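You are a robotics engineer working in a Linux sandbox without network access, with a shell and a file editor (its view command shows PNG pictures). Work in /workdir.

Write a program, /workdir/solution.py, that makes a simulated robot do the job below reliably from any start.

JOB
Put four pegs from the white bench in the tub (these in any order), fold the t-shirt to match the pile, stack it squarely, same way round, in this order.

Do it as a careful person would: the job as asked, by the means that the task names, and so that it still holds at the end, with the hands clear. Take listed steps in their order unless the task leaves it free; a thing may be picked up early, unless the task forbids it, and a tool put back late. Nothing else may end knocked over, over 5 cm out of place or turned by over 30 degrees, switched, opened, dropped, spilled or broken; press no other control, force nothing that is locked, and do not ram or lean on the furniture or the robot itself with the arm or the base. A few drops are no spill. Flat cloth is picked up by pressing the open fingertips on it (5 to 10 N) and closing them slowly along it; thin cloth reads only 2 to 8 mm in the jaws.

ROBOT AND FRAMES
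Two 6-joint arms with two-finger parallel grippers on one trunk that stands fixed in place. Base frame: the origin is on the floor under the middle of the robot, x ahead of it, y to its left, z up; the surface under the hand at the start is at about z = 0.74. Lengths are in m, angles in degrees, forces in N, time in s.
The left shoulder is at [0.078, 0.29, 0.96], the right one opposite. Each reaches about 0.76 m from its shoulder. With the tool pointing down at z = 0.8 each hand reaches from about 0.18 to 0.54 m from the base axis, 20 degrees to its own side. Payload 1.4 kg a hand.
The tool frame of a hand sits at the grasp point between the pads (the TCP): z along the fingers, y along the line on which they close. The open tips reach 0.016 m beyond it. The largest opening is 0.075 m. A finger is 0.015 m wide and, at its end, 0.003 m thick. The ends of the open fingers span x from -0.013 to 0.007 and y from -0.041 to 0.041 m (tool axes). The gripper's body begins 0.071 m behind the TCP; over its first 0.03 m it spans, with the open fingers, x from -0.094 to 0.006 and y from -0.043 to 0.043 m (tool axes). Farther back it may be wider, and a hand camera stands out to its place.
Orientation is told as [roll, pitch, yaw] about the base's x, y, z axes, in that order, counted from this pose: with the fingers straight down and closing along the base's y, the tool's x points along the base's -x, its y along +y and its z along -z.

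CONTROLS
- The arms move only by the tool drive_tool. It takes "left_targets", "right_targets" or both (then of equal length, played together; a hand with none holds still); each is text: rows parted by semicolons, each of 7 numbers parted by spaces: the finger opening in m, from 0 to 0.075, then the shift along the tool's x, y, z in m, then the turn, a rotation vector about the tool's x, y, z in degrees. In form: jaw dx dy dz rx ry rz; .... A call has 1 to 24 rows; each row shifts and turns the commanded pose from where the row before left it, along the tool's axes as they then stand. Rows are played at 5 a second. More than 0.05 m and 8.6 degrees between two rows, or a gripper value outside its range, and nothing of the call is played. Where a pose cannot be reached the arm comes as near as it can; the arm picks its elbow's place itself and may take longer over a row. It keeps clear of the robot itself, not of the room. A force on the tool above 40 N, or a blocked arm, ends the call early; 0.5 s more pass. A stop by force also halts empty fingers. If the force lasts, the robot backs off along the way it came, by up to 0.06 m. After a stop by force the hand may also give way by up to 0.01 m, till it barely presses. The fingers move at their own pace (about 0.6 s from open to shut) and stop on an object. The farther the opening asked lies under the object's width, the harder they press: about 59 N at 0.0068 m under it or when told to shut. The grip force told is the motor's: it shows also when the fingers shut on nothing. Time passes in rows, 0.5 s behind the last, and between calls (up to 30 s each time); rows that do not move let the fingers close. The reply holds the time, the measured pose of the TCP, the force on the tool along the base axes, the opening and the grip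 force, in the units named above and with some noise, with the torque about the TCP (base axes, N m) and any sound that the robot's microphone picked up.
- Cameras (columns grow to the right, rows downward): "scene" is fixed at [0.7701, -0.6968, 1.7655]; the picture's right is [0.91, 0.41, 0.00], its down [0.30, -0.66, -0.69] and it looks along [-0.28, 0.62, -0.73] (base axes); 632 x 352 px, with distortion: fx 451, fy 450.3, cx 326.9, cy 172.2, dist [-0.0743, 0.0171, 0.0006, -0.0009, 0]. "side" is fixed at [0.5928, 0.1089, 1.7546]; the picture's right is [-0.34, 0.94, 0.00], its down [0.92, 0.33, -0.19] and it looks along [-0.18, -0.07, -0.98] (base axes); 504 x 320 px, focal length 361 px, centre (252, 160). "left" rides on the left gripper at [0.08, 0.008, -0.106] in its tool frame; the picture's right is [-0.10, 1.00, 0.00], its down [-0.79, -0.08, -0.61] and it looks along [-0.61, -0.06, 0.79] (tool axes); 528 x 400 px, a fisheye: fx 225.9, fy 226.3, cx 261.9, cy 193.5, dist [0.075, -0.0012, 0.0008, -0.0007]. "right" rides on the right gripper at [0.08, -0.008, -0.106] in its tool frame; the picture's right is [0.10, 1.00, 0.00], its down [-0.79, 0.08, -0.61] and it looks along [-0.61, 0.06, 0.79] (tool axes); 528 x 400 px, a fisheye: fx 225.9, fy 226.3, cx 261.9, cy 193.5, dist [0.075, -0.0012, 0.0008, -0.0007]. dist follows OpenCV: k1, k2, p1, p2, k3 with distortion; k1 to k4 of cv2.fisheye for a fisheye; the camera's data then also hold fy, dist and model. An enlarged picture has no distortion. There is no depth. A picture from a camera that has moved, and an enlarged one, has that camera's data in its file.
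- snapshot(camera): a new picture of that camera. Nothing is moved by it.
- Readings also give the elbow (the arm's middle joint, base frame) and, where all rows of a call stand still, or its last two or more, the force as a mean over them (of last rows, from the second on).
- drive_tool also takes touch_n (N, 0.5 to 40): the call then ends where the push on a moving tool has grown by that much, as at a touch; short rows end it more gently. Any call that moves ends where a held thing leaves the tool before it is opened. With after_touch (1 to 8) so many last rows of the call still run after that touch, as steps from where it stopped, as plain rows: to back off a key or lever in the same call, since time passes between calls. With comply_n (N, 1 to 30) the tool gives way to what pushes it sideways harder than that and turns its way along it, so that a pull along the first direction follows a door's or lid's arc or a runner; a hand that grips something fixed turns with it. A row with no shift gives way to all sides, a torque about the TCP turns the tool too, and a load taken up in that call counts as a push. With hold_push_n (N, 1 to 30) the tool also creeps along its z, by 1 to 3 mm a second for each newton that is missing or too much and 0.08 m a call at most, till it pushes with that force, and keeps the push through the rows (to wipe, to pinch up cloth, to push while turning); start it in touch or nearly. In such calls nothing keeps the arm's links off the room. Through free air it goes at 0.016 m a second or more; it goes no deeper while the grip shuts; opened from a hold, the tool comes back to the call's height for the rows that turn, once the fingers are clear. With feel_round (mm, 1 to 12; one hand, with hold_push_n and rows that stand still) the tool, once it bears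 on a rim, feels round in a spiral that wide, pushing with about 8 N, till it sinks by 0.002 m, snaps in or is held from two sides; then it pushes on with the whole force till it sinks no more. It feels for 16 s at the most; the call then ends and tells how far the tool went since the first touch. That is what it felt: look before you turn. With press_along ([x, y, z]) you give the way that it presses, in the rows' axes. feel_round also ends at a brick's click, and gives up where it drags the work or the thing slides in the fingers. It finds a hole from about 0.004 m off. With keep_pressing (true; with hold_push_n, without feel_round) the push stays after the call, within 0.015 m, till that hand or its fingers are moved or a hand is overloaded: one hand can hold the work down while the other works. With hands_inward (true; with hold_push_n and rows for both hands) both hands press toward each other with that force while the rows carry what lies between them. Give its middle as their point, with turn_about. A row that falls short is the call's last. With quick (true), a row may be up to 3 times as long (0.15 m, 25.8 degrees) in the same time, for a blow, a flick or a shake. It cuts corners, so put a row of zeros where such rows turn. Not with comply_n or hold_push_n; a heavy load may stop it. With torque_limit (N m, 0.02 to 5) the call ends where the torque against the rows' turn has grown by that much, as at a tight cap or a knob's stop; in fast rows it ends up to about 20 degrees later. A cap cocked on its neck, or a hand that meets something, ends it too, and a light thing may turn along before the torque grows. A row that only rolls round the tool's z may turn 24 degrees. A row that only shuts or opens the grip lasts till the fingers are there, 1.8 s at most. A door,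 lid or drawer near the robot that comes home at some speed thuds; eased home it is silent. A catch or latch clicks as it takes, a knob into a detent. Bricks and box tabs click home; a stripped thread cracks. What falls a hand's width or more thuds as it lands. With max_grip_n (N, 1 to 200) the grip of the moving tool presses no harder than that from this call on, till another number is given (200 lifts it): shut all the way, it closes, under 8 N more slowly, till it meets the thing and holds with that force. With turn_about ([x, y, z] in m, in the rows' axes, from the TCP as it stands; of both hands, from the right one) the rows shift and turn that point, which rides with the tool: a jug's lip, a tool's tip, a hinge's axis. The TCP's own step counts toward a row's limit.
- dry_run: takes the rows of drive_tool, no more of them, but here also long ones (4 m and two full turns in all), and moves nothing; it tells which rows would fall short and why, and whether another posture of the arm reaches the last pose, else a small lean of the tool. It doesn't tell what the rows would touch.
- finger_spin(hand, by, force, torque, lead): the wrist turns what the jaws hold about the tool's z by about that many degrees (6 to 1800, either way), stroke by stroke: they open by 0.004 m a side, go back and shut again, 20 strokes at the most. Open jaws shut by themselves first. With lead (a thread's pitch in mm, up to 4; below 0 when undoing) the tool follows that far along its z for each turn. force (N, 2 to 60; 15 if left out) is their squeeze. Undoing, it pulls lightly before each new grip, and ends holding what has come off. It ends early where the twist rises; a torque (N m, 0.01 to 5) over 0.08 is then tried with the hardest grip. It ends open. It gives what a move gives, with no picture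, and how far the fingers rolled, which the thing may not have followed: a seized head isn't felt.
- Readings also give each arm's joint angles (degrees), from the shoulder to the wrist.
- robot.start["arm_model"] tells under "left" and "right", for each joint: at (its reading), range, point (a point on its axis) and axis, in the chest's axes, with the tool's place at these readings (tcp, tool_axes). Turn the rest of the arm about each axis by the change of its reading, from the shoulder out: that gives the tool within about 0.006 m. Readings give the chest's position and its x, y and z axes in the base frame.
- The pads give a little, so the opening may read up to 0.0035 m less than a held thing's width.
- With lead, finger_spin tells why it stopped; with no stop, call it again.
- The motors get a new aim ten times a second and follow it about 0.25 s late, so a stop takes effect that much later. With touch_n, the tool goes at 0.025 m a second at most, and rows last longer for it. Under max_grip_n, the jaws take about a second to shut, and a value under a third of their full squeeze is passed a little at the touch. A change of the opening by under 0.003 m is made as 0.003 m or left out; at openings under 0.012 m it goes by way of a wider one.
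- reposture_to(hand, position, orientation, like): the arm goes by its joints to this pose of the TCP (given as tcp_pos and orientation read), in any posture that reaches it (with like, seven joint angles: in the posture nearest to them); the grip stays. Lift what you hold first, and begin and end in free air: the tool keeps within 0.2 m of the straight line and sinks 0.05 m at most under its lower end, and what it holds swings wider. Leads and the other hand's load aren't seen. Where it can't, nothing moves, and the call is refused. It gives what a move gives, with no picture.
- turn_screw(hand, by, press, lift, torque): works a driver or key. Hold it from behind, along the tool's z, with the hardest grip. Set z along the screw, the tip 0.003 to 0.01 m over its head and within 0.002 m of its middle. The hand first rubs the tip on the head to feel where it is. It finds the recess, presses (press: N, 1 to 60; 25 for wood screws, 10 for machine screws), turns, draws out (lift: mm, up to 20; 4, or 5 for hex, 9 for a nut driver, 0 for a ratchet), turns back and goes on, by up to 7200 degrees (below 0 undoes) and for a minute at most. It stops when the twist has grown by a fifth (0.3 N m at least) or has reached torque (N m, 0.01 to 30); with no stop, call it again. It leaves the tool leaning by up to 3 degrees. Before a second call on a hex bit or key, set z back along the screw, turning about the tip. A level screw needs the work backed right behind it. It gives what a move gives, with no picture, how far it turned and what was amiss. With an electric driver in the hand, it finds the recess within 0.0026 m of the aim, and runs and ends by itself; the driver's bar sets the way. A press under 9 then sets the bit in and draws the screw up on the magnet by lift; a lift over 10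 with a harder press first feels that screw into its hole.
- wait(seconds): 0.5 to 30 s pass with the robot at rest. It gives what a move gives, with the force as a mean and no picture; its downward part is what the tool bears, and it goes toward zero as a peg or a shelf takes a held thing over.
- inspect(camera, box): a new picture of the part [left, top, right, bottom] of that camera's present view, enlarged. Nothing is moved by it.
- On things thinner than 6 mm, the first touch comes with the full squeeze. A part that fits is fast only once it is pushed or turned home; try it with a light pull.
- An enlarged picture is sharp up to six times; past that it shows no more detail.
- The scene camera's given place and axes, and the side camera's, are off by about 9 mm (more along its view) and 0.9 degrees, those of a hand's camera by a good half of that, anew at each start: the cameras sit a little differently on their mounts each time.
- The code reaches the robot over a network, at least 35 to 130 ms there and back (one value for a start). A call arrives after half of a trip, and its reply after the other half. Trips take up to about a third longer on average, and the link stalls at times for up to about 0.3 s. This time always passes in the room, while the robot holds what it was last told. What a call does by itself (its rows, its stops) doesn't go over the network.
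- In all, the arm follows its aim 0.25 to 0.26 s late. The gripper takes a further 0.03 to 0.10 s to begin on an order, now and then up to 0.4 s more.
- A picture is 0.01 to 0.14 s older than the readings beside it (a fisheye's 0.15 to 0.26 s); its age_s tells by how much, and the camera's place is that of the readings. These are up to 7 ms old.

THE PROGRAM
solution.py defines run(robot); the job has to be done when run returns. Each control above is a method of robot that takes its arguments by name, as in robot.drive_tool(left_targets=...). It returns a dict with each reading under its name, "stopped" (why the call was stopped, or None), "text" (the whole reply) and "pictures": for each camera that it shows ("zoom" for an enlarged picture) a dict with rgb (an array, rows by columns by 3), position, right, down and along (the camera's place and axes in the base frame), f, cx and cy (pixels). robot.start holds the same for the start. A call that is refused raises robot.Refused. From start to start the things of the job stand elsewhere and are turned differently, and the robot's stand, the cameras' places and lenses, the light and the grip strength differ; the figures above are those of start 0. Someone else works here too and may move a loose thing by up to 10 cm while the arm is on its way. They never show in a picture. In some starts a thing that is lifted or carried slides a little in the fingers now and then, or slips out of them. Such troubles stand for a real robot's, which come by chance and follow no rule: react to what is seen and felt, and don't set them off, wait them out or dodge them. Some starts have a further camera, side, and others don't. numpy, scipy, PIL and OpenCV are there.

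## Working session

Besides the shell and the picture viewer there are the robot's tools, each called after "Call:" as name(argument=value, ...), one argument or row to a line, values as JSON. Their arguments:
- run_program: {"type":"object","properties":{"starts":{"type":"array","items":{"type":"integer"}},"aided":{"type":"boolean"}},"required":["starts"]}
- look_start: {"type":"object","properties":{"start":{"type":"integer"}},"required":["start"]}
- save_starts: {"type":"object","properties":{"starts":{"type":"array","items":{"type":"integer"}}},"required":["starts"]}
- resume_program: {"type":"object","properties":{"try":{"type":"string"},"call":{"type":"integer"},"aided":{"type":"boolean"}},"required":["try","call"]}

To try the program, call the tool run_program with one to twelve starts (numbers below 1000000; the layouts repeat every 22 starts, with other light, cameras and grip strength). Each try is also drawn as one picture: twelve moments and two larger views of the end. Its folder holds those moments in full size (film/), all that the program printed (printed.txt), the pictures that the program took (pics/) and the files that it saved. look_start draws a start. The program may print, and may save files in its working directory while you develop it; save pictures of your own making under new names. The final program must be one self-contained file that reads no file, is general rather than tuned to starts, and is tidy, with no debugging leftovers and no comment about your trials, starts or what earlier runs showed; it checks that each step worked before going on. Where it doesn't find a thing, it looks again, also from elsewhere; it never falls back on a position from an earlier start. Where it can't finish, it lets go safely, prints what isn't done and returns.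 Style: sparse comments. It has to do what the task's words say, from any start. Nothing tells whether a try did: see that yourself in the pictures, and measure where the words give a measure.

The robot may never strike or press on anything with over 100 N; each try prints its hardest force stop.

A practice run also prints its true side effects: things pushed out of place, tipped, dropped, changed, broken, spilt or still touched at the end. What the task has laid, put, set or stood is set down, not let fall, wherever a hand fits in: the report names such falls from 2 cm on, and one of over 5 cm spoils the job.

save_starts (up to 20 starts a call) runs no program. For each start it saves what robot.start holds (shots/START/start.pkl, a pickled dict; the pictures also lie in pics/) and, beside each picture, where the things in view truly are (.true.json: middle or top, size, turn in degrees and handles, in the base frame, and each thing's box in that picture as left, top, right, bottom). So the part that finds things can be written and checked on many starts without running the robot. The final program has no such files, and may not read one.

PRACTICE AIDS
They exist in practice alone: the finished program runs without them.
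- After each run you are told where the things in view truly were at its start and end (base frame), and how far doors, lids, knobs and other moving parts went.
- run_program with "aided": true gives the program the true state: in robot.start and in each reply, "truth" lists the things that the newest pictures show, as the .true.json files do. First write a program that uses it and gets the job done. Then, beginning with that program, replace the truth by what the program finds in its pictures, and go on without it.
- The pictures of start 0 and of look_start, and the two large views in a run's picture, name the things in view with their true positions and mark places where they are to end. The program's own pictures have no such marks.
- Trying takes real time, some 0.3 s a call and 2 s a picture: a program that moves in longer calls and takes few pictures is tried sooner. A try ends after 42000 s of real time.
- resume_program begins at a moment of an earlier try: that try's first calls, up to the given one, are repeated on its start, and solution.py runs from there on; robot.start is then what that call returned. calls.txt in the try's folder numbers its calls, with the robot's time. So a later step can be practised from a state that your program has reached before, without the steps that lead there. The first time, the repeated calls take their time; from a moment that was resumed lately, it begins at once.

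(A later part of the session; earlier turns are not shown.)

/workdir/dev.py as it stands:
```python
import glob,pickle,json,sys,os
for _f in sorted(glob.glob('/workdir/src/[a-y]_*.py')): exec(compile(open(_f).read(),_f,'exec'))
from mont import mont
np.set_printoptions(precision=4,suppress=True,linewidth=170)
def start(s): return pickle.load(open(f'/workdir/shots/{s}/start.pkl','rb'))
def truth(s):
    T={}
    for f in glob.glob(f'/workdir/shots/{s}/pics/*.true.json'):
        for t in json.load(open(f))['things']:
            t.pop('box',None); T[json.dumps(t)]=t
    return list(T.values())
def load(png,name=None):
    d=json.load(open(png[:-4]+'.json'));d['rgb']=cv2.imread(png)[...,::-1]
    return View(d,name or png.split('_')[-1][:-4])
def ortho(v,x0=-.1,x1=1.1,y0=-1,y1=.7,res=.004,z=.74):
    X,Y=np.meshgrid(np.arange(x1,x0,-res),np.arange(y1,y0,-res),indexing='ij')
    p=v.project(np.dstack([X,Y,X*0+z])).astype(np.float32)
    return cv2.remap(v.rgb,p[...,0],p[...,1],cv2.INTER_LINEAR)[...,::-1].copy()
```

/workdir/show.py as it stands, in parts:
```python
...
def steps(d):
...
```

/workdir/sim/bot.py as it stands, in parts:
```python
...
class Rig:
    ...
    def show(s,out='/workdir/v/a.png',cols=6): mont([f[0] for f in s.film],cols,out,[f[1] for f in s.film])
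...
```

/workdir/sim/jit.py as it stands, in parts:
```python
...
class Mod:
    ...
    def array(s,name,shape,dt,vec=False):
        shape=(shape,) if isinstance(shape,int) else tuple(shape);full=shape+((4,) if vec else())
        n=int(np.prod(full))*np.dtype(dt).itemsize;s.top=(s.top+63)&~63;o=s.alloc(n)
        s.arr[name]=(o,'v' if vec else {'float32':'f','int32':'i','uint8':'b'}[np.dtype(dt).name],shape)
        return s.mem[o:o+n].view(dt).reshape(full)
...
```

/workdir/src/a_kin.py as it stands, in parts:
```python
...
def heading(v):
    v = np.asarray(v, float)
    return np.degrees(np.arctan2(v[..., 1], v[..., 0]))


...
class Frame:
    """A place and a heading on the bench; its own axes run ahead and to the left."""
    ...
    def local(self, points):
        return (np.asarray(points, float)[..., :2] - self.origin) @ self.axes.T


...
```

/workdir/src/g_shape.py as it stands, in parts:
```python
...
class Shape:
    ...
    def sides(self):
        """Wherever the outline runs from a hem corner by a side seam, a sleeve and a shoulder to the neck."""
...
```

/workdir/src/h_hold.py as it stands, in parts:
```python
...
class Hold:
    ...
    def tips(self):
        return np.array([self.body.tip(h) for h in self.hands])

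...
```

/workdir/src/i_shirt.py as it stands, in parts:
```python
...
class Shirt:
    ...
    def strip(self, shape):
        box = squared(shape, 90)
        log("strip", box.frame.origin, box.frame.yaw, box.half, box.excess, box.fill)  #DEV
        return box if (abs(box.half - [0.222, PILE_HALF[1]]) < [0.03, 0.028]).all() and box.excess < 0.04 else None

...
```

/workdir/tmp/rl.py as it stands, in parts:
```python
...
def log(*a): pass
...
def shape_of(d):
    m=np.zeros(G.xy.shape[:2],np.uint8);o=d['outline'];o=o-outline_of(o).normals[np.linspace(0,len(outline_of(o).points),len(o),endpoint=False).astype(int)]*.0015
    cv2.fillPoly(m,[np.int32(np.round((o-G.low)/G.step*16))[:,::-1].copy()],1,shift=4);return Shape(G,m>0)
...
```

View /workdir/v/a.png

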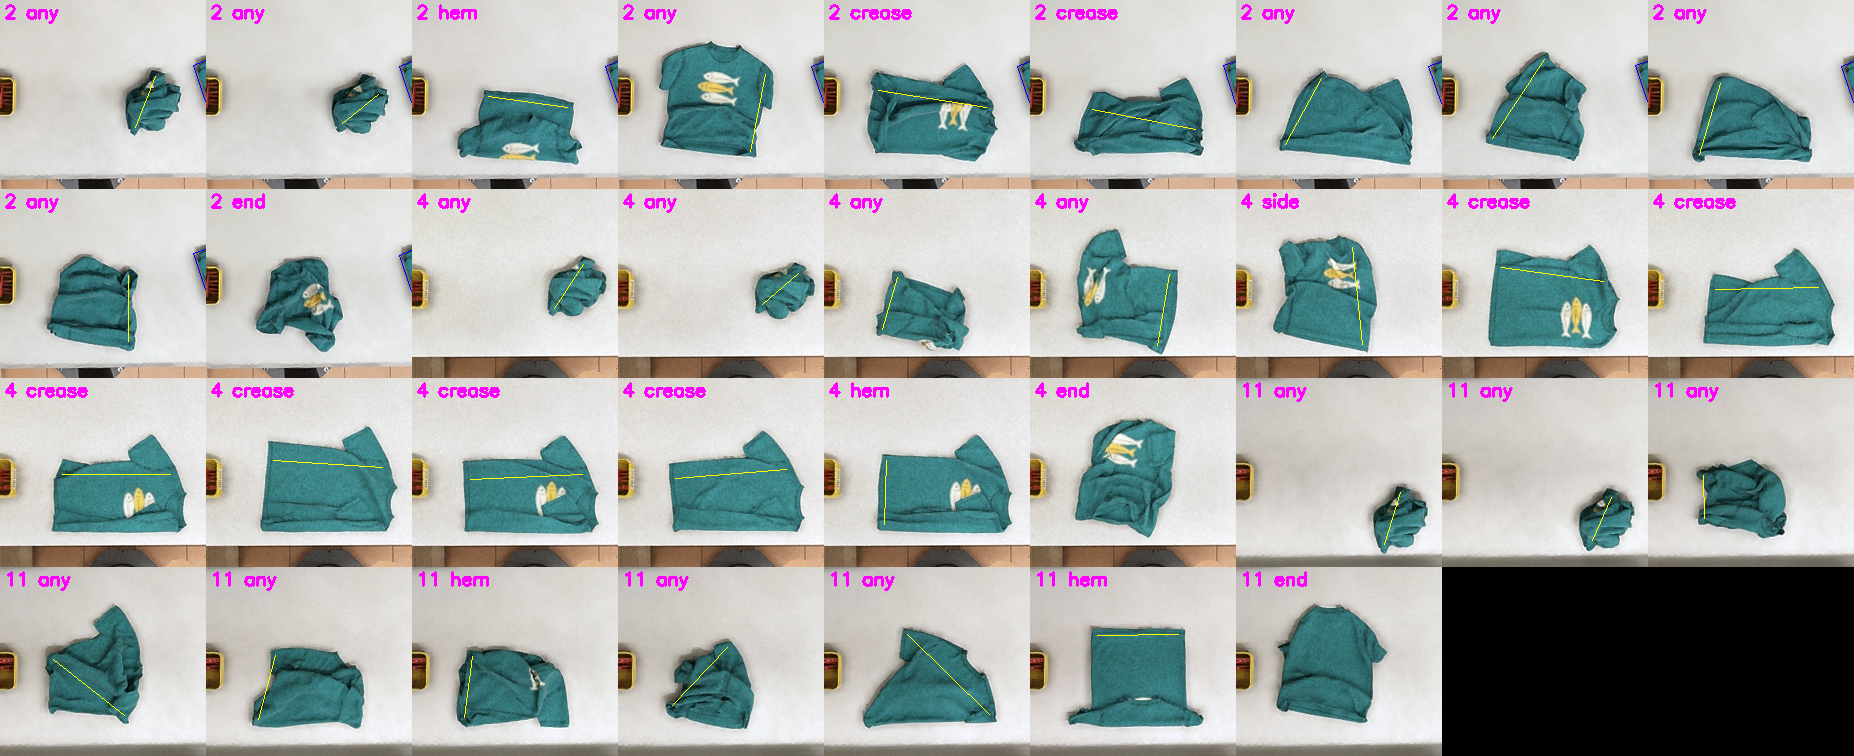

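```bash
cd /workdir; export OPENBLAS_NUM_THREADS=1; python3 show.py runs/020_start14 runs/020_start15 runs/020_start20 cols=9 res=.0036; for s in 14 15 20; do echo == $s; grep -E "choice|FAIL|one side|crease \[|pinched|strip" runs/020_start$s/log.txt | grep -v "None$" | sed -E 's/\[\[.*\]\] //' | cut -c1-150; done
```

```text
== 14
[121 171s 586] choice any 1.7036
[123 180s 717] pinched [0.0036, 0.0] [8.8, 8.4]
[123 180s 717] FAIL the fingers did not get hold of the cloth
[130 188s 918] choice any 1.9805
[131 194s 1104] pinched [0.0041, 0.0034] [11.5, 8.1]
[144 214s 1887] choice hem 1.7934
[145 219s 1958] pinched [0.0024, 0.0031] [8.8, 7.8]
[154 231s 2226] choice any 4.5378
[155 238s 2317] pinched [0.0036, 0.0024] [8.4, 8.1]
[165 261s 2794] choice hem 1.8316
[166 266s 2864] pinched [0.0031, 0.0038] [10.0, 8.5]
[177 281s 3102] choice side 3.57
[178 286s 3190] pinched [0.0048, 0.0038] [10.4, 7.0]
[188 304s 3704] choice crease 1.0094
[189 310s 3787] pinched [0.0029, 0.0041] [8.1, 6.9]
[198 321s 4069] one side 0.7756 [ 0.341 -0.048] 99.0969 [0.8077, 0.5667, 0.875] [0.0102, 0.0]
[198 321s 4069] choice crease 0.9954
[199 326s 4122] pinched [0.0034, 0.0043] [10.7, 6.3]
[208 337s 4523] one side 0.9427 [ 0.408 -0.058] 89.4331 [1.0, 0.5667, 0.0] [0.0, 0.005]
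[208 337s 4523] choice crease 0.999
[209 342s 4671] pinched [0.0043, 0.0043] [7.9, 5.9]
[218 358s 5112] one side 0.9717 [ 0.404 -0.045] 90.1892 [0.8077, 0.8667, 0.0] [0.005, 0.0]
[218 358s 5112] choice crease 0.9999
[219 364s 5205] pinched [0.0034, 0.0036] [7.9, 6.3]
[228 375s 5650] one side 0.844 [ 0.406 -0.039] 90.0158 [0.6154, 0.8667, 0.375] [0.0, 0.0061]
[228 375s 5650] crease [ 0.001 -0.003] 0.0048
[228 375s 5650] choice crease 1.0
[229 380s 5767] pinched [0.0038, 0.0041] [7.6, 7.6]
[238 392s 6115] one side 0.7605 [ 0.41  -0.044] 90.8722 [0.7308, 0.9, 0.0] [0.0061, 0.0]
[238 392s 6115] choice crease 0.9989
[239 396s 6207] pinched [0.0031, 0.0043] [9.5, 4.9]
[248 408s 6565] one side 0.8806 [ 0.405 -0.041] 91.6365 [0.5769, 0.9667, 0.9583] [0.0, 0.0064]
[248 408s 6565] crease [-0.007  0.002] 0.003
[248 408s 6565] choice any 2.3329
[249 413s 6674] pinched [0.0017, 0.0031] [8.3, 5.7]
== 15
[103 143s 507] choice any 3.0322
[104 149s 656] pinched [0.0013, 0.0036] [6.6, 7.7]
[105 150s 782] FAIL a movement was stopped (stopped in row 6 (left hand): the held thing left the tool; the commanded pose is now the measured one)
[113 160s 1146] choice any 1.8172
[114 166s 1331] pinched [0.0036, 0.0033] [7.7, 4.4]
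[127 186s 1930] choice hem 2.1787
[128 191s 1997] pinched [0.0017, 0.0036] [5.8, 6.1]
[137 203s 2256] choice any 4.7791
[138 209s 2345] pinched [0.001, 0.003] [5.4, 5.8]
[138 209s 2345] FAIL the fingers did not get hold of the cloth
[145 218s 2504] choice side 3.3706
[146 224s 2591] pinched [0.004, 0.0033] [8.2, 8.0]
[156 242s 3032] choice crease 1.0409
[157 247s 3102] pinched [0.0007, 0.0036] [6.4, 6.5]
[157 247s 3102] FAIL the fingers did not get hold of the cloth
[164 254s 3222] choice crease 1.0441
[165 259s 3300] pinched [0.0036, 0.005] [10.9, 9.0]
[173 274s 3803] one side 0.7141 [ 0.404 -0.076] 90.3075 [0.2692, 0.8333, 0.0] [0.0108, 0.0]
[173 274s 3803] choice crease 1.0019
[174 279s 3889] pinched [0.0043, 0.004] [10.8, 7.4]
[182 289s 4149] one side 1.0731 [ 0.404 -0.036] 90.7933 [1.0, 0.6, 0.2917] [0.0, 0.0059]
[182 289s 4149] choice crease 1.0015
[183 295s 4209] pinched [0.003, 0.0036] [10.2, 7.9]
[192 311s 4790] one side 1.1871 [ 0.407 -0.055] 91.9404 [1.0, 0.5, 0.9167] [0.0059, 0.0]
[192 311s 4790] crease [-0.005 -0.001] 0.0023
[193 316s 4908] pinched [0.003, 0.0036] [9.6, 8.2]
[199 328s 5190] strip [ 0.41  -0.041] 91.0 [0.233 0.102] 0.0072 0.9756
[200 334s 5317] pinched [0.0036, 0.0036] [9.7, 9.5]
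[207 349s 5989] pinched [0.0036, 0.0036] [10.3, 9.4]
[216 365s 6366] pinched [0.002] [9.3]
[216 365s 6366] FAIL the fingers did not get hold of the cloth
[226 378s 6621] pinched [0.0017] [8.2]
[226 378s 6621] FAIL the fingers did not get hold of the cloth
== 20
[113 156s 564] choice any 1.8934
[114 162s 714] pinched [0.0031, 0.0017] [8.7, 7.1]
[124 174s 1145] choice any 2.7783
[125 180s 1297] pinched [0.0037, 0.002] [9.8, 4.8]
[136 203s 1946] choice any 2.1984
[137 208s 2010] pinched [0.0027, 0.0031] [5.5, 7.4]
[147 220s 2300] choice any 2.782
[148 226s 2411] pinched [0.0034, 0.0034] [6.1, 9.2]
[159 239s 2719] choice hem 2.82
[160 245s 2798] pinched [0.0014, 0.0031] [7.5, 8.3]
[168 255s 3009] choice any 3.7136
[169 261s 3079] pinched [0.0044, 0.002] [9.2, 5.0]
[180 276s 3400] choice any 1.2348
[181 282s 3478] pinched [0.0003, 0.0034] [11.6, 6.6]
[181 282s 3478] FAIL the fingers did not get hold of the cloth
[188 288s 3609] choice any 1.2358
[189 294s 3716] pinched [0.0034, 0.0027] [15.4, 8.2]
[199 307s 4050] choice any 1.3488
[200 313s 4136] pinched [0.0031, 0.0041] [11.9, 7.3]
[210 327s 4427] choice hem 5.3951
[211 333s 4590] pinched [0.0031, 0.0041] [8.2, 8.3]
[222 348s 5010] choice hem 5.6101
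[223 355s 5089] pinched [0.0031, 0.0037] [9.8, 7.5]
```

View /workdir/v/a.png

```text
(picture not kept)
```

```bash
cd /workdir; export OPENBLAS_NUM_THREADS=1; cat tmp/v5.py; grep -h "choice side" runs/020_start*/log.txt | cut -c1-120; python3 show.py runs/020_start14 runs/020_start4 cols=4 res=.0012 "only=('crease',)" "box=(.27,.72,-.33,.25)" lines=False
```

```text
exec(open('show.py').read().split("if __name__")[0])
import re
ims=[];L=[]
for n,a,b in ((4,0,16),(15,0,14),(1,0,8),(14,0,6),(5,0,6)):
    S=[s for s in steps('runs/017_start%d'%n) if 'pile' in s];T=open('runs/017_start%d/log.txt'%n).read().split('\n')
    for k,s in list(enumerate(S))[a:b]:
        hi=S[k+1]['n'] if k+1<len(S) else 999;R=[l for l in T if l.startswith('[') and s['n']<int(l[1:].split()[0])<hi]
        w=[re.findall(r'\]\] \[(.*?), (.*?)\]',l)[0] for l in R if 'pinched' in l];st=[l.split()[-1] for l in R if 'stretch' in l]
        ims.append(top(s,(.22,.76,-.3,.33),.003));L.append('%d %s %s %s'%(n,s['label'][:2],'/'.join('%d'%(float(x)*1e4) for x in w[0]) if w else '',st[-1][1:4] if st else ''))
mont(ims,9,'v/a.png',L)
[136 208s 2038] choice side [[0.3223, -0.1062], [0.6743, -0.0794]] None
[159 250s 2876] choice side [[0.328, -0.0692], [0.629, -0.0159]] 3.7943
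[169 264s 3057] choice side [[0.3292, -0.0544], [0.6332, -0.0176]] 3.4214
[136 205s 2204] choice side [[0.3519, -0.0697], [0.6626, -0.0361]] 4.0891
[159 249s 3109] choice side [[0.3399, -0.0563], [0.6696, -0.0488]] 3.9689
[154 231s 2226] choice side [[0.3163, -0.1032], [0.6789, -0.0831]] None
[177 281s 3102] choice side [[0.3146, -0.0639], [0.6271, -0.023]] 3.57
[137 203s 2255] choice side [[0.3151, -0.1024], [0.6719, -0.0834]] None
[145 218s 2504] choice side [[0.3187, -0.0917], [0.6628, -0.0796]] 3.3706
[124 186s 2199] choice side [[0.3044, -0.0973], [0.6585, -0.055]] None
[144 216s 2351] choice side [[0.3138, -0.0677], [0.6474, -0.0587]] 3.4027
[155 222s 2518] choice side [[0.2895, -0.076], [0.6387, -0.0394]] 3.9571
[163 252s 2855] choice side [[0.2929, -0.0631], [0.6748, -0.065]] 3.2688
[133 196s 1970] choice side [[0.3076, -0.0744], [0.6722, -0.0714]] 3.8214
```

View /workdir/v/a.png

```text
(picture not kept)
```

```bash
cd /workdir; export OPENBLAS_NUM_THREADS=1; cat tmp/ds2.py tmp/rl.py; cat tmp/v7.py; python3 show.py runs/020_start1 runs/020_start5 runs/020_start9 runs/020_start12 runs/020_start17 runs/020_start21 cols=11 res=.0038 "only=('any','hem','side','crease','fold','fetch')" "box=(.22,.78,-.32,.33)"
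```

```text
# tmp/real.pkl: dict(name,kind(prev),span(prev),next,outline,img)
import sys,glob,re
__name__='x';exec(open('/workdir/show.py').read())
D=[]
for d in sorted(glob.glob('runs/016_*')+glob.glob('runs/017_*')+glob.glob('runs/02*')):
    if not os.path.exists(d+'/steps.pkl'): continue
    S=[s for s in steps(d) if s.get('outline') is not None];T=open(d+'/log.txt').read().split('\n');last=None
    for k,s in enumerate(S):
        o=s['outline']
        if last is not None and cKDTree(last).query(o)[0].mean()<.004: continue
        last=o;lo=S[k-1]['n'] if k else 0;R=[l for l in T if l.startswith('[') and l[1:].split()[0].isdigit() and lo<int(l[1:].split()[0])<=s['n']]
        st=[float(l.split()[-1]) for l in R if 'stretch' in l];prev=S[k-1]['label'] if k else 'heap'
        if prev in('heap','any','hem','under','over','side','wide'):
            D.append(dict(name=d[6:8]+'_'+d.split('start')[1]+'.%d'%k,kind=prev,span=st[-1] if st else 0,next=s['label'],outline=o,img=top(s,(.22,.82,-.32,.36),.004,lines=False)))
pickle.dump(D,open('tmp/real.pkl','wb'));print(len(D))
exec(open('dev.py').read())
V={}
def log(*a): pass
D=pickle.load(open('tmp/real.pkl','rb'));G=Grid((0.1,-0.45),(0.9,0.45),0.003)
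def shape_of(d):
    m=np.zeros(G.xy.shape[:2],np.uint8);o=d['outline'];o=o-outline_of(o).normals[np.linspace(0,len(outline_of(o).points),len(o),endpoint=False).astype(int)]*.0015
    cv2.fillPoly(m,[np.int32(np.round((o-G.low)/G.step*16))[:,::-1].copy()],1,shift=4);return Shape(G,m>0)
def pic(d,k=1.3): return cv2.resize(d['img'],None,fx=k,fy=k,interpolation=cv2.INTER_CUBIC),lambda p:np.int32((np.array([.82,.36])-np.atleast_2d(p))[:,::-1]/.004*k+k/2)
exec(open('tmp/rl.py').read())
ims=[];L=[];R=[]
for d in D:
    s=shape_of(d);im,px=pic(d,.85);S=list(s.sides());H=list(s.hems())
    if s.area<.06 or d['name'][:2]=='16' and d['kind']=='any' and d['span']>.49: continue
    for q in S: cv2.polylines(im,[px([q.hem[0],q.hem[6],q.shoulder[7],q.shoulder[0]])],False,(0,255,255) if q.sense<0 else(0,0,255))
    for h in H: cv2.polylines(im,[px(h)],False,(255,0,0),2)
    R.append((2*bool(S)+bool(H),d['kind'],im,d['name'][1:]))
R.sort(key=lambda r:r[:2]);print([(k,sum(r[0]==k for r in R)) for k in range(4)]);R=[r for i,r in enumerate(R) if not(r[0]==2 and r[1]=='over' and i%3)]
mont([r[2] for r in R],14,'v/a.png',[r[3] for r in R])
```

View /workdir/v/a.png

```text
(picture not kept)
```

```bash
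cd /workdir; export OPENBLAS_NUM_THREADS=1; sed -i "s/'side','wide'/'side','wide','crease'/" tmp/ds2.py; python3 - < tmp/ds2.py; cat > tmp/cr.py <<'E'
import sys,glob,re
__name__='x';exec(open('/workdir/show.py').read());exec(open('tmp/rl.py').read().split('\n',1)[1])
np.set_printoptions(precision=3,suppress=True,linewidth=200)
for d in sorted(glob.glob(RUNS)):
    S=[s for s in steps(d) if s.get('outline') is not None];T=open(d+'/log.txt').read().split('\n')
    for k,(a,b) in enumerate(zip(S,S[1:])):
        if a['label']!='crease': continue
        R=[l for l in T if l.startswith('[') and l[1:].split()[0].isdigit() and a['n']<int(l[1:].split()[0])<=b['n']]
        st=[l.split()[-2:] for l in R if 'stretch' in l]
        if not st: continue
        pin=[l for l in R if 'pinched' in l][0];tips,w,f=eval(pin.split('pinched ')[1].replace('] [','],['))
        A=shape_of(a);B=shape_of(b);sa=[q for q in A.sides() if q.sense<0];sb=[q for q in B.sides() if q.sense<0]
        if not sa or not sb: print(d,k,'no side',len(sa),len(sb));continue
        sa,sb=sa[0],sb[0];g=a['lines'][-1];fa=Frame(sa.hem[0],heading(sa.hem[12]-sa.hem[2]));fn=Frame(sa.shoulder[0],heading(g[0]-g[1])-90)
        P=B.points;e=P[(P[:,0]<B.cells[:,0].min()+.06)&(P[:,1]<sb.hem[0,1]-.06)&(P[:,1]>sb.shoulder[0,1]+.06)];l=np.polyfit(e[:,1],e[:,0],1);dist=lambda p:p[0]-np.polyval(l,p[1])
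        pr=[l for l in R if 'one side' in l];pr=pr[0].split(',')[-1].strip(' ]') if pr else '?'
        print(d[-7:],k,'face',pr.ljust(6),'grip hem',fa.local(g[0]),'tip',fa.local(np.array(tips[0][:2])),'neck %.3f'%fn.local(g[1])[0],'w',w,'span',st[-1],len(st),'| hem %.3f neck %.3f tip %.3f len %.3f'%(dist(sb.hem[0]),dist(sb.shoulder[0]),dist(sb.shoulder[-1]),sb.hem[0,1]-sb.shoulder[0,1]),b['label'])
E
(echo "RUNS='runs/020_*'"; cat tmp/cr.py) | python3 -
```

```text
453
_start1 7 face 0.0    grip hem [0.06  0.019] tip [0.057 0.012] neck 0.060 w [0.003, 0.0027] span ['0.475', '0.4522'] 2 | hem 0.268 neck 0.159 tip 0.363 len 0.474 fold
start12 6 face 0.0    grip hem [0.053 0.021] tip [0.052 0.014] neck 0.057 w [0.0031, 0.0029] span ['0.4729', '0.4481'] 2 | hem 0.247 neck 0.147 tip 0.347 len 0.470 crease
start12 7 face 0.0083 grip hem [0.05 0.02] tip [0.05  0.014] neck 0.067 w [0.0029, 0.0032] span ['0.475', '0.4477'] 2 | hem 0.264 neck 0.158 tip 0.368 len 0.465 crease
start12 8 face 0.0    grip hem [0.049 0.018] tip [0.05  0.016] neck 0.058 w [0.0035, 0.0027] span ['0.475', '0.4428'] 2 | hem 0.257 neck 0.144 tip 0.350 len 0.469 fold
start14 6 face 0.0    grip hem [0.051 0.014] tip [0.05  0.006] neck 0.066 w [0.0029, 0.0041] span ['0.4688', '0.4372'] 2 | hem 0.158 neck 0.129 tip 0.324 len 0.473 crease
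start14 7 face 0.005  grip hem [0.056 0.024] tip [0.054 0.017] neck 0.059 w [0.0034, 0.0043] span ['0.4529', '0.4329'] 2 | hem 0.240 neck 0.134 tip 0.354 len 0.474 crease
start14 8 face 0.0    grip hem [0.056 0.024] tip [0.056 0.02 ] neck 0.062 w [0.0043, 0.0043] span ['0.4589', '0.4368'] 2 | hem 0.250 neck 0.142 tip 0.357 len 0.471 crease
start14 9 face 0.0061 grip hem [0.055 0.014] tip [0.055 0.009] neck 0.068 w [0.0034, 0.0036] span ['0.4582', '0.4335'] 2 | hem 0.250 neck 0.149 tip 0.365 len 0.478 crease
start14 10 face 0.0    grip hem [0.054 0.022] tip [0.053 0.019] neck 0.059 w [0.0038, 0.0041] span ['0.4647', '0.4348'] 2 | hem 0.254 neck 0.136 tip 0.354 len 0.474 crease
start14 11 face 0.0064 grip hem [0.055 0.021] tip [0.055 0.016] neck 0.058 w [0.0031, 0.0043] span ['0.4638', '0.4357'] 2 | hem 0.258 neck 0.139 tip 0.361 len 0.474 any
start15 6 face 0.0    grip hem [0.049 0.013] tip [0.05  0.003] neck 0.055 w [0.0036, 0.005] span ['0.415', '0.3848'] 1 | hem 0.238 neck 0.135 tip 0.350 len 0.426 crease
start15 7 face 0.0059 grip hem [0.052 0.02 ] tip [0.052 0.014] neck 0.072 w [0.0043, 0.004] span ['0.415', '0.3894'] 1 | hem 0.209 neck 0.168 tip 0.369 len 0.463 crease
start15 8 face 0.0    grip hem [0.051 0.02 ] tip [0.051 0.011] neck 0.069 w [0.003, 0.0036] span ['0.475', '0.4448'] 2 | hem 0.263 neck 0.157 tip 0.365 len 0.476 fold
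start17 4 face 0.0062 grip hem [0.056 0.025] tip [0.06  0.018] neck 0.066 w [0.0032, 0.0036] span ['0.4746', '0.4445'] 2 | hem 0.242 neck 0.115 tip 0.336 len 0.464 crease
start17 5 face 0.0    grip hem [0.065 0.019] tip [0.067 0.01 ] neck 0.068 w [0.004, 0.0028] span ['0.475', '0.4576'] 2 | hem 0.244 neck 0.129 tip 0.329 len 0.442 crease
start17 6 face 0.0085 grip hem [0.047 0.015] tip [0.052 0.008] neck 0.066 w [0.0047, 0.0036] span ['0.475', '0.4413'] 2 | hem 0.264 neck 0.140 tip 0.341 len 0.450 crease
start17 7 face 0.0    grip hem [0.045 0.022] tip [0.049 0.015] neck 0.074 w [0.0042, 0.0039] span ['0.475', '0.4455'] 2 | hem 0.256 neck 0.161 tip 0.347 len 0.439 crease
start17 8 face 0.0071 grip hem [0.038 0.016] tip [0.042 0.006] neck 0.063 w [0.0041, 0.0037] span ['0.472', '0.4394'] 2 | hem 0.268 neck 0.152 tip 0.340 len 0.447 crease
start17 9 face 0.0    grip hem [0.031 0.022] tip [0.035 0.013] neck 0.065 w [0.004, 0.0038] span ['0.475', '0.4426'] 2 | hem 0.272 neck 0.157 tip 0.342 len 0.438 fold
runs/020_start2 4 no side 1 0
runs/020_start2 5 no side 0 0
start21 4 face 0.0    grip hem [0.048 0.009] tip [0.048 0.003] neck 0.066 w [0.004, 0.0028] span ['0.415', '0.3817'] 1 | hem 0.198 neck 0.164 tip 0.350 len 0.396 crease
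start21 5 face 0.0055 grip hem [0.049 0.022] tip [0.049 0.017] neck 0.061 w [0.0052, 0.0028] span ['0.415', '0.3786'] 1 | hem 0.199 neck 0.151 tip 0.351 len 0.458 crease
start21 6 face 0.0    grip hem [0.049 0.014] tip [0.048 0.008] neck 0.074 w [0.0032, 0.0028] span ['0.475', '0.4447'] 2 | hem 0.246 neck 0.158 tip 0.355 len 0.484 crease
start21 7 face 0.0086 grip hem [0.049 0.02 ] tip [0.048 0.016] neck 0.058 w [0.0028, 0.0028] span ['0.475', '0.4493'] 2 | hem 0.258 neck 0.154 tip 0.362 len 0.463 crease
start21 8 face 0.0    grip hem [0.044 0.02 ] tip [0.044 0.016] neck 0.069 w [0.0032, 0.0028] span ['0.4723', '0.4413'] 2 | hem 0.264 neck 0.155 tip 0.355 len 0.470 fold
_start4 5 face 0.0    grip hem [0.058 0.02 ] tip [0.054 0.014] neck 0.054 w [0.0034, 0.0041] span ['0.4588', '0.4288'] 2 | hem 0.245 neck 0.150 tip 0.340 len 0.435 crease
_start4 6 face 0.0068 grip hem [0.047 0.017] tip [0.046 0.01 ] neck 0.056 w [0.0031, 0.0034] span ['0.4675', '0.4458'] 2 | hem 0.261 neck 0.138 tip 0.346 len 0.433 crease
_start4 7 face 0.0    grip hem [0.055 0.007] tip [0.055 0.002] neck 0.067 w [0.0038, 0.0031] span ['0.4738', '0.4453'] 2 | hem 0.317 neck 0.154 tip 0.371 len 0.458 crease
_start4 8 face 0.0057 grip hem [0.06  0.026] tip [0.059 0.02 ] neck 0.068 w [0.0041, 0.0029] span ['0.475', '0.4423'] 2 | hem 0.245 neck 0.144 tip 0.348 len 0.475 crease
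_start4 9 face 0.0    grip hem [0.06  0.019] tip [0.06  0.015] neck 0.069 w [0.0039, 0.0029] span ['0.475', '0.4512'] 2 | hem 0.238 neck 0.158 tip 0.354 len 0.474 crease
_start4 10 face 0.0057 grip hem [0.053 0.015] tip [0.052 0.008] neck 0.064 w [0.0029, 0.0031] span ['0.475', '0.4501'] 2 | hem 0.271 neck 0.142 tip 0.347 len 0.457 hem
_start5 5 face 0.0    grip hem [0.054 0.019] tip [0.051 0.01 ] neck 0.066 w [0.0033, 0.0024] span ['0.475', '0.4453'] 2 | hem 0.267 neck 0.166 tip 0.372 len 0.474 fold
_start9 4 face 0.0    grip hem [0.056 0.021] tip [0.054 0.017] neck 0.058 w [0.0037, 0.003] span ['0.4576', '0.4319'] 2 | hem 0.233 neck 0.161 tip 0.350 len 0.477 crease
_start9 5 face 0.0086 grip hem [0.05  0.023] tip [0.051 0.018] neck 0.063 w [0.004, 0.0029] span ['0.475', '0.4408'] 2 | hem 0.252 neck 0.156 tip 0.352 len 0.458 crease
_start9 6 face 0.0    grip hem [0.04  0.021] tip [0.041 0.017] neck 0.058 w [0.004, 0.0032] span ['0.475', '0.4461'] 2 | hem 0.262 neck 0.138 tip 0.345 len 0.460 fold
```

```bash
cd /workdir; ls runs/022_start5 runs/022_start5/film; cat runs/022_start5/log.txt | cut -c1-600; cat runs/022_start5/printed.txt | tail -20; ls runs/022_start5/pics | tail -8; grep -h truth runs/020_start5/log.txt | tail -5
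```

```text
runs/022_start5:
calls.txt
film
film.png
log.txt
pics
printed.txt
rec.pkl
solution.py
steps.pkl

runs/022_start5/film:
00_325s.png
01_325s.png
02_325s.png
03_337s.png
04_339s.png
05_339s.png
06_341s.png
07_341s.png
08_342s.png
09_347s.png
10_347s.png
11_350s.png
[0 0s 1] variant {}
[4 0s 7] seen [['tub', array([0.482, 0.375]), -180], ['pile', array([ 0.408, -0.607]), 17]] 0.8239
[6 329s 17] pile [ 0.397 -0.616] 16.6014 0.8396 [-0.093 -0.075] [[0.2349, 0.5642], [0.2185, 0.5091], [0.206, 0.452], [0.1962, 0.3988], [0.1857, 0.3426], [0.1747, 0.2884], [0.1618, 0.2333], [0.1467, 0.1783], [0.1293, 0.1246], [0.1091, 0.0732], [0.0838, 0.0222], [0.0543, -0.0224], [0.0136, -0.0621], [-0.0375, -0.0831], [-0.0914, -0.0762]] [  0.    -10.442 -17.612 -22.194 -25.856 -28.762 -31.402 -33.932 -36.493 -39.235 -42.604 -46.74  -53.155 -62.982 -76.351]
[6 329s 17] tow [0.2072, [array([ 0.11 ,  0.116, -0.987]), array([ 0.067,  0.01 , -0.998]), array([ 0.085, -0.033, -0.996]), array([ 0.175, -0.156, -0.972]), array([ 0.127, -0.222, -0.967])]]
[7 334s 101] pinched [[0.4738, -0.0118, 0.7469]] [0.0064] [10.1]
[32 347s 441] seen [['tub', array([0.482, 0.373]), 0], ['pile', array([ 0.397, -0.616]), 17]] 0.8396
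[34 350s 448] END 
266_scene.json
266_scene.png
267_left.json
267_left.png
268_right.json
268_right.png
270_right.json
270_right.png
```

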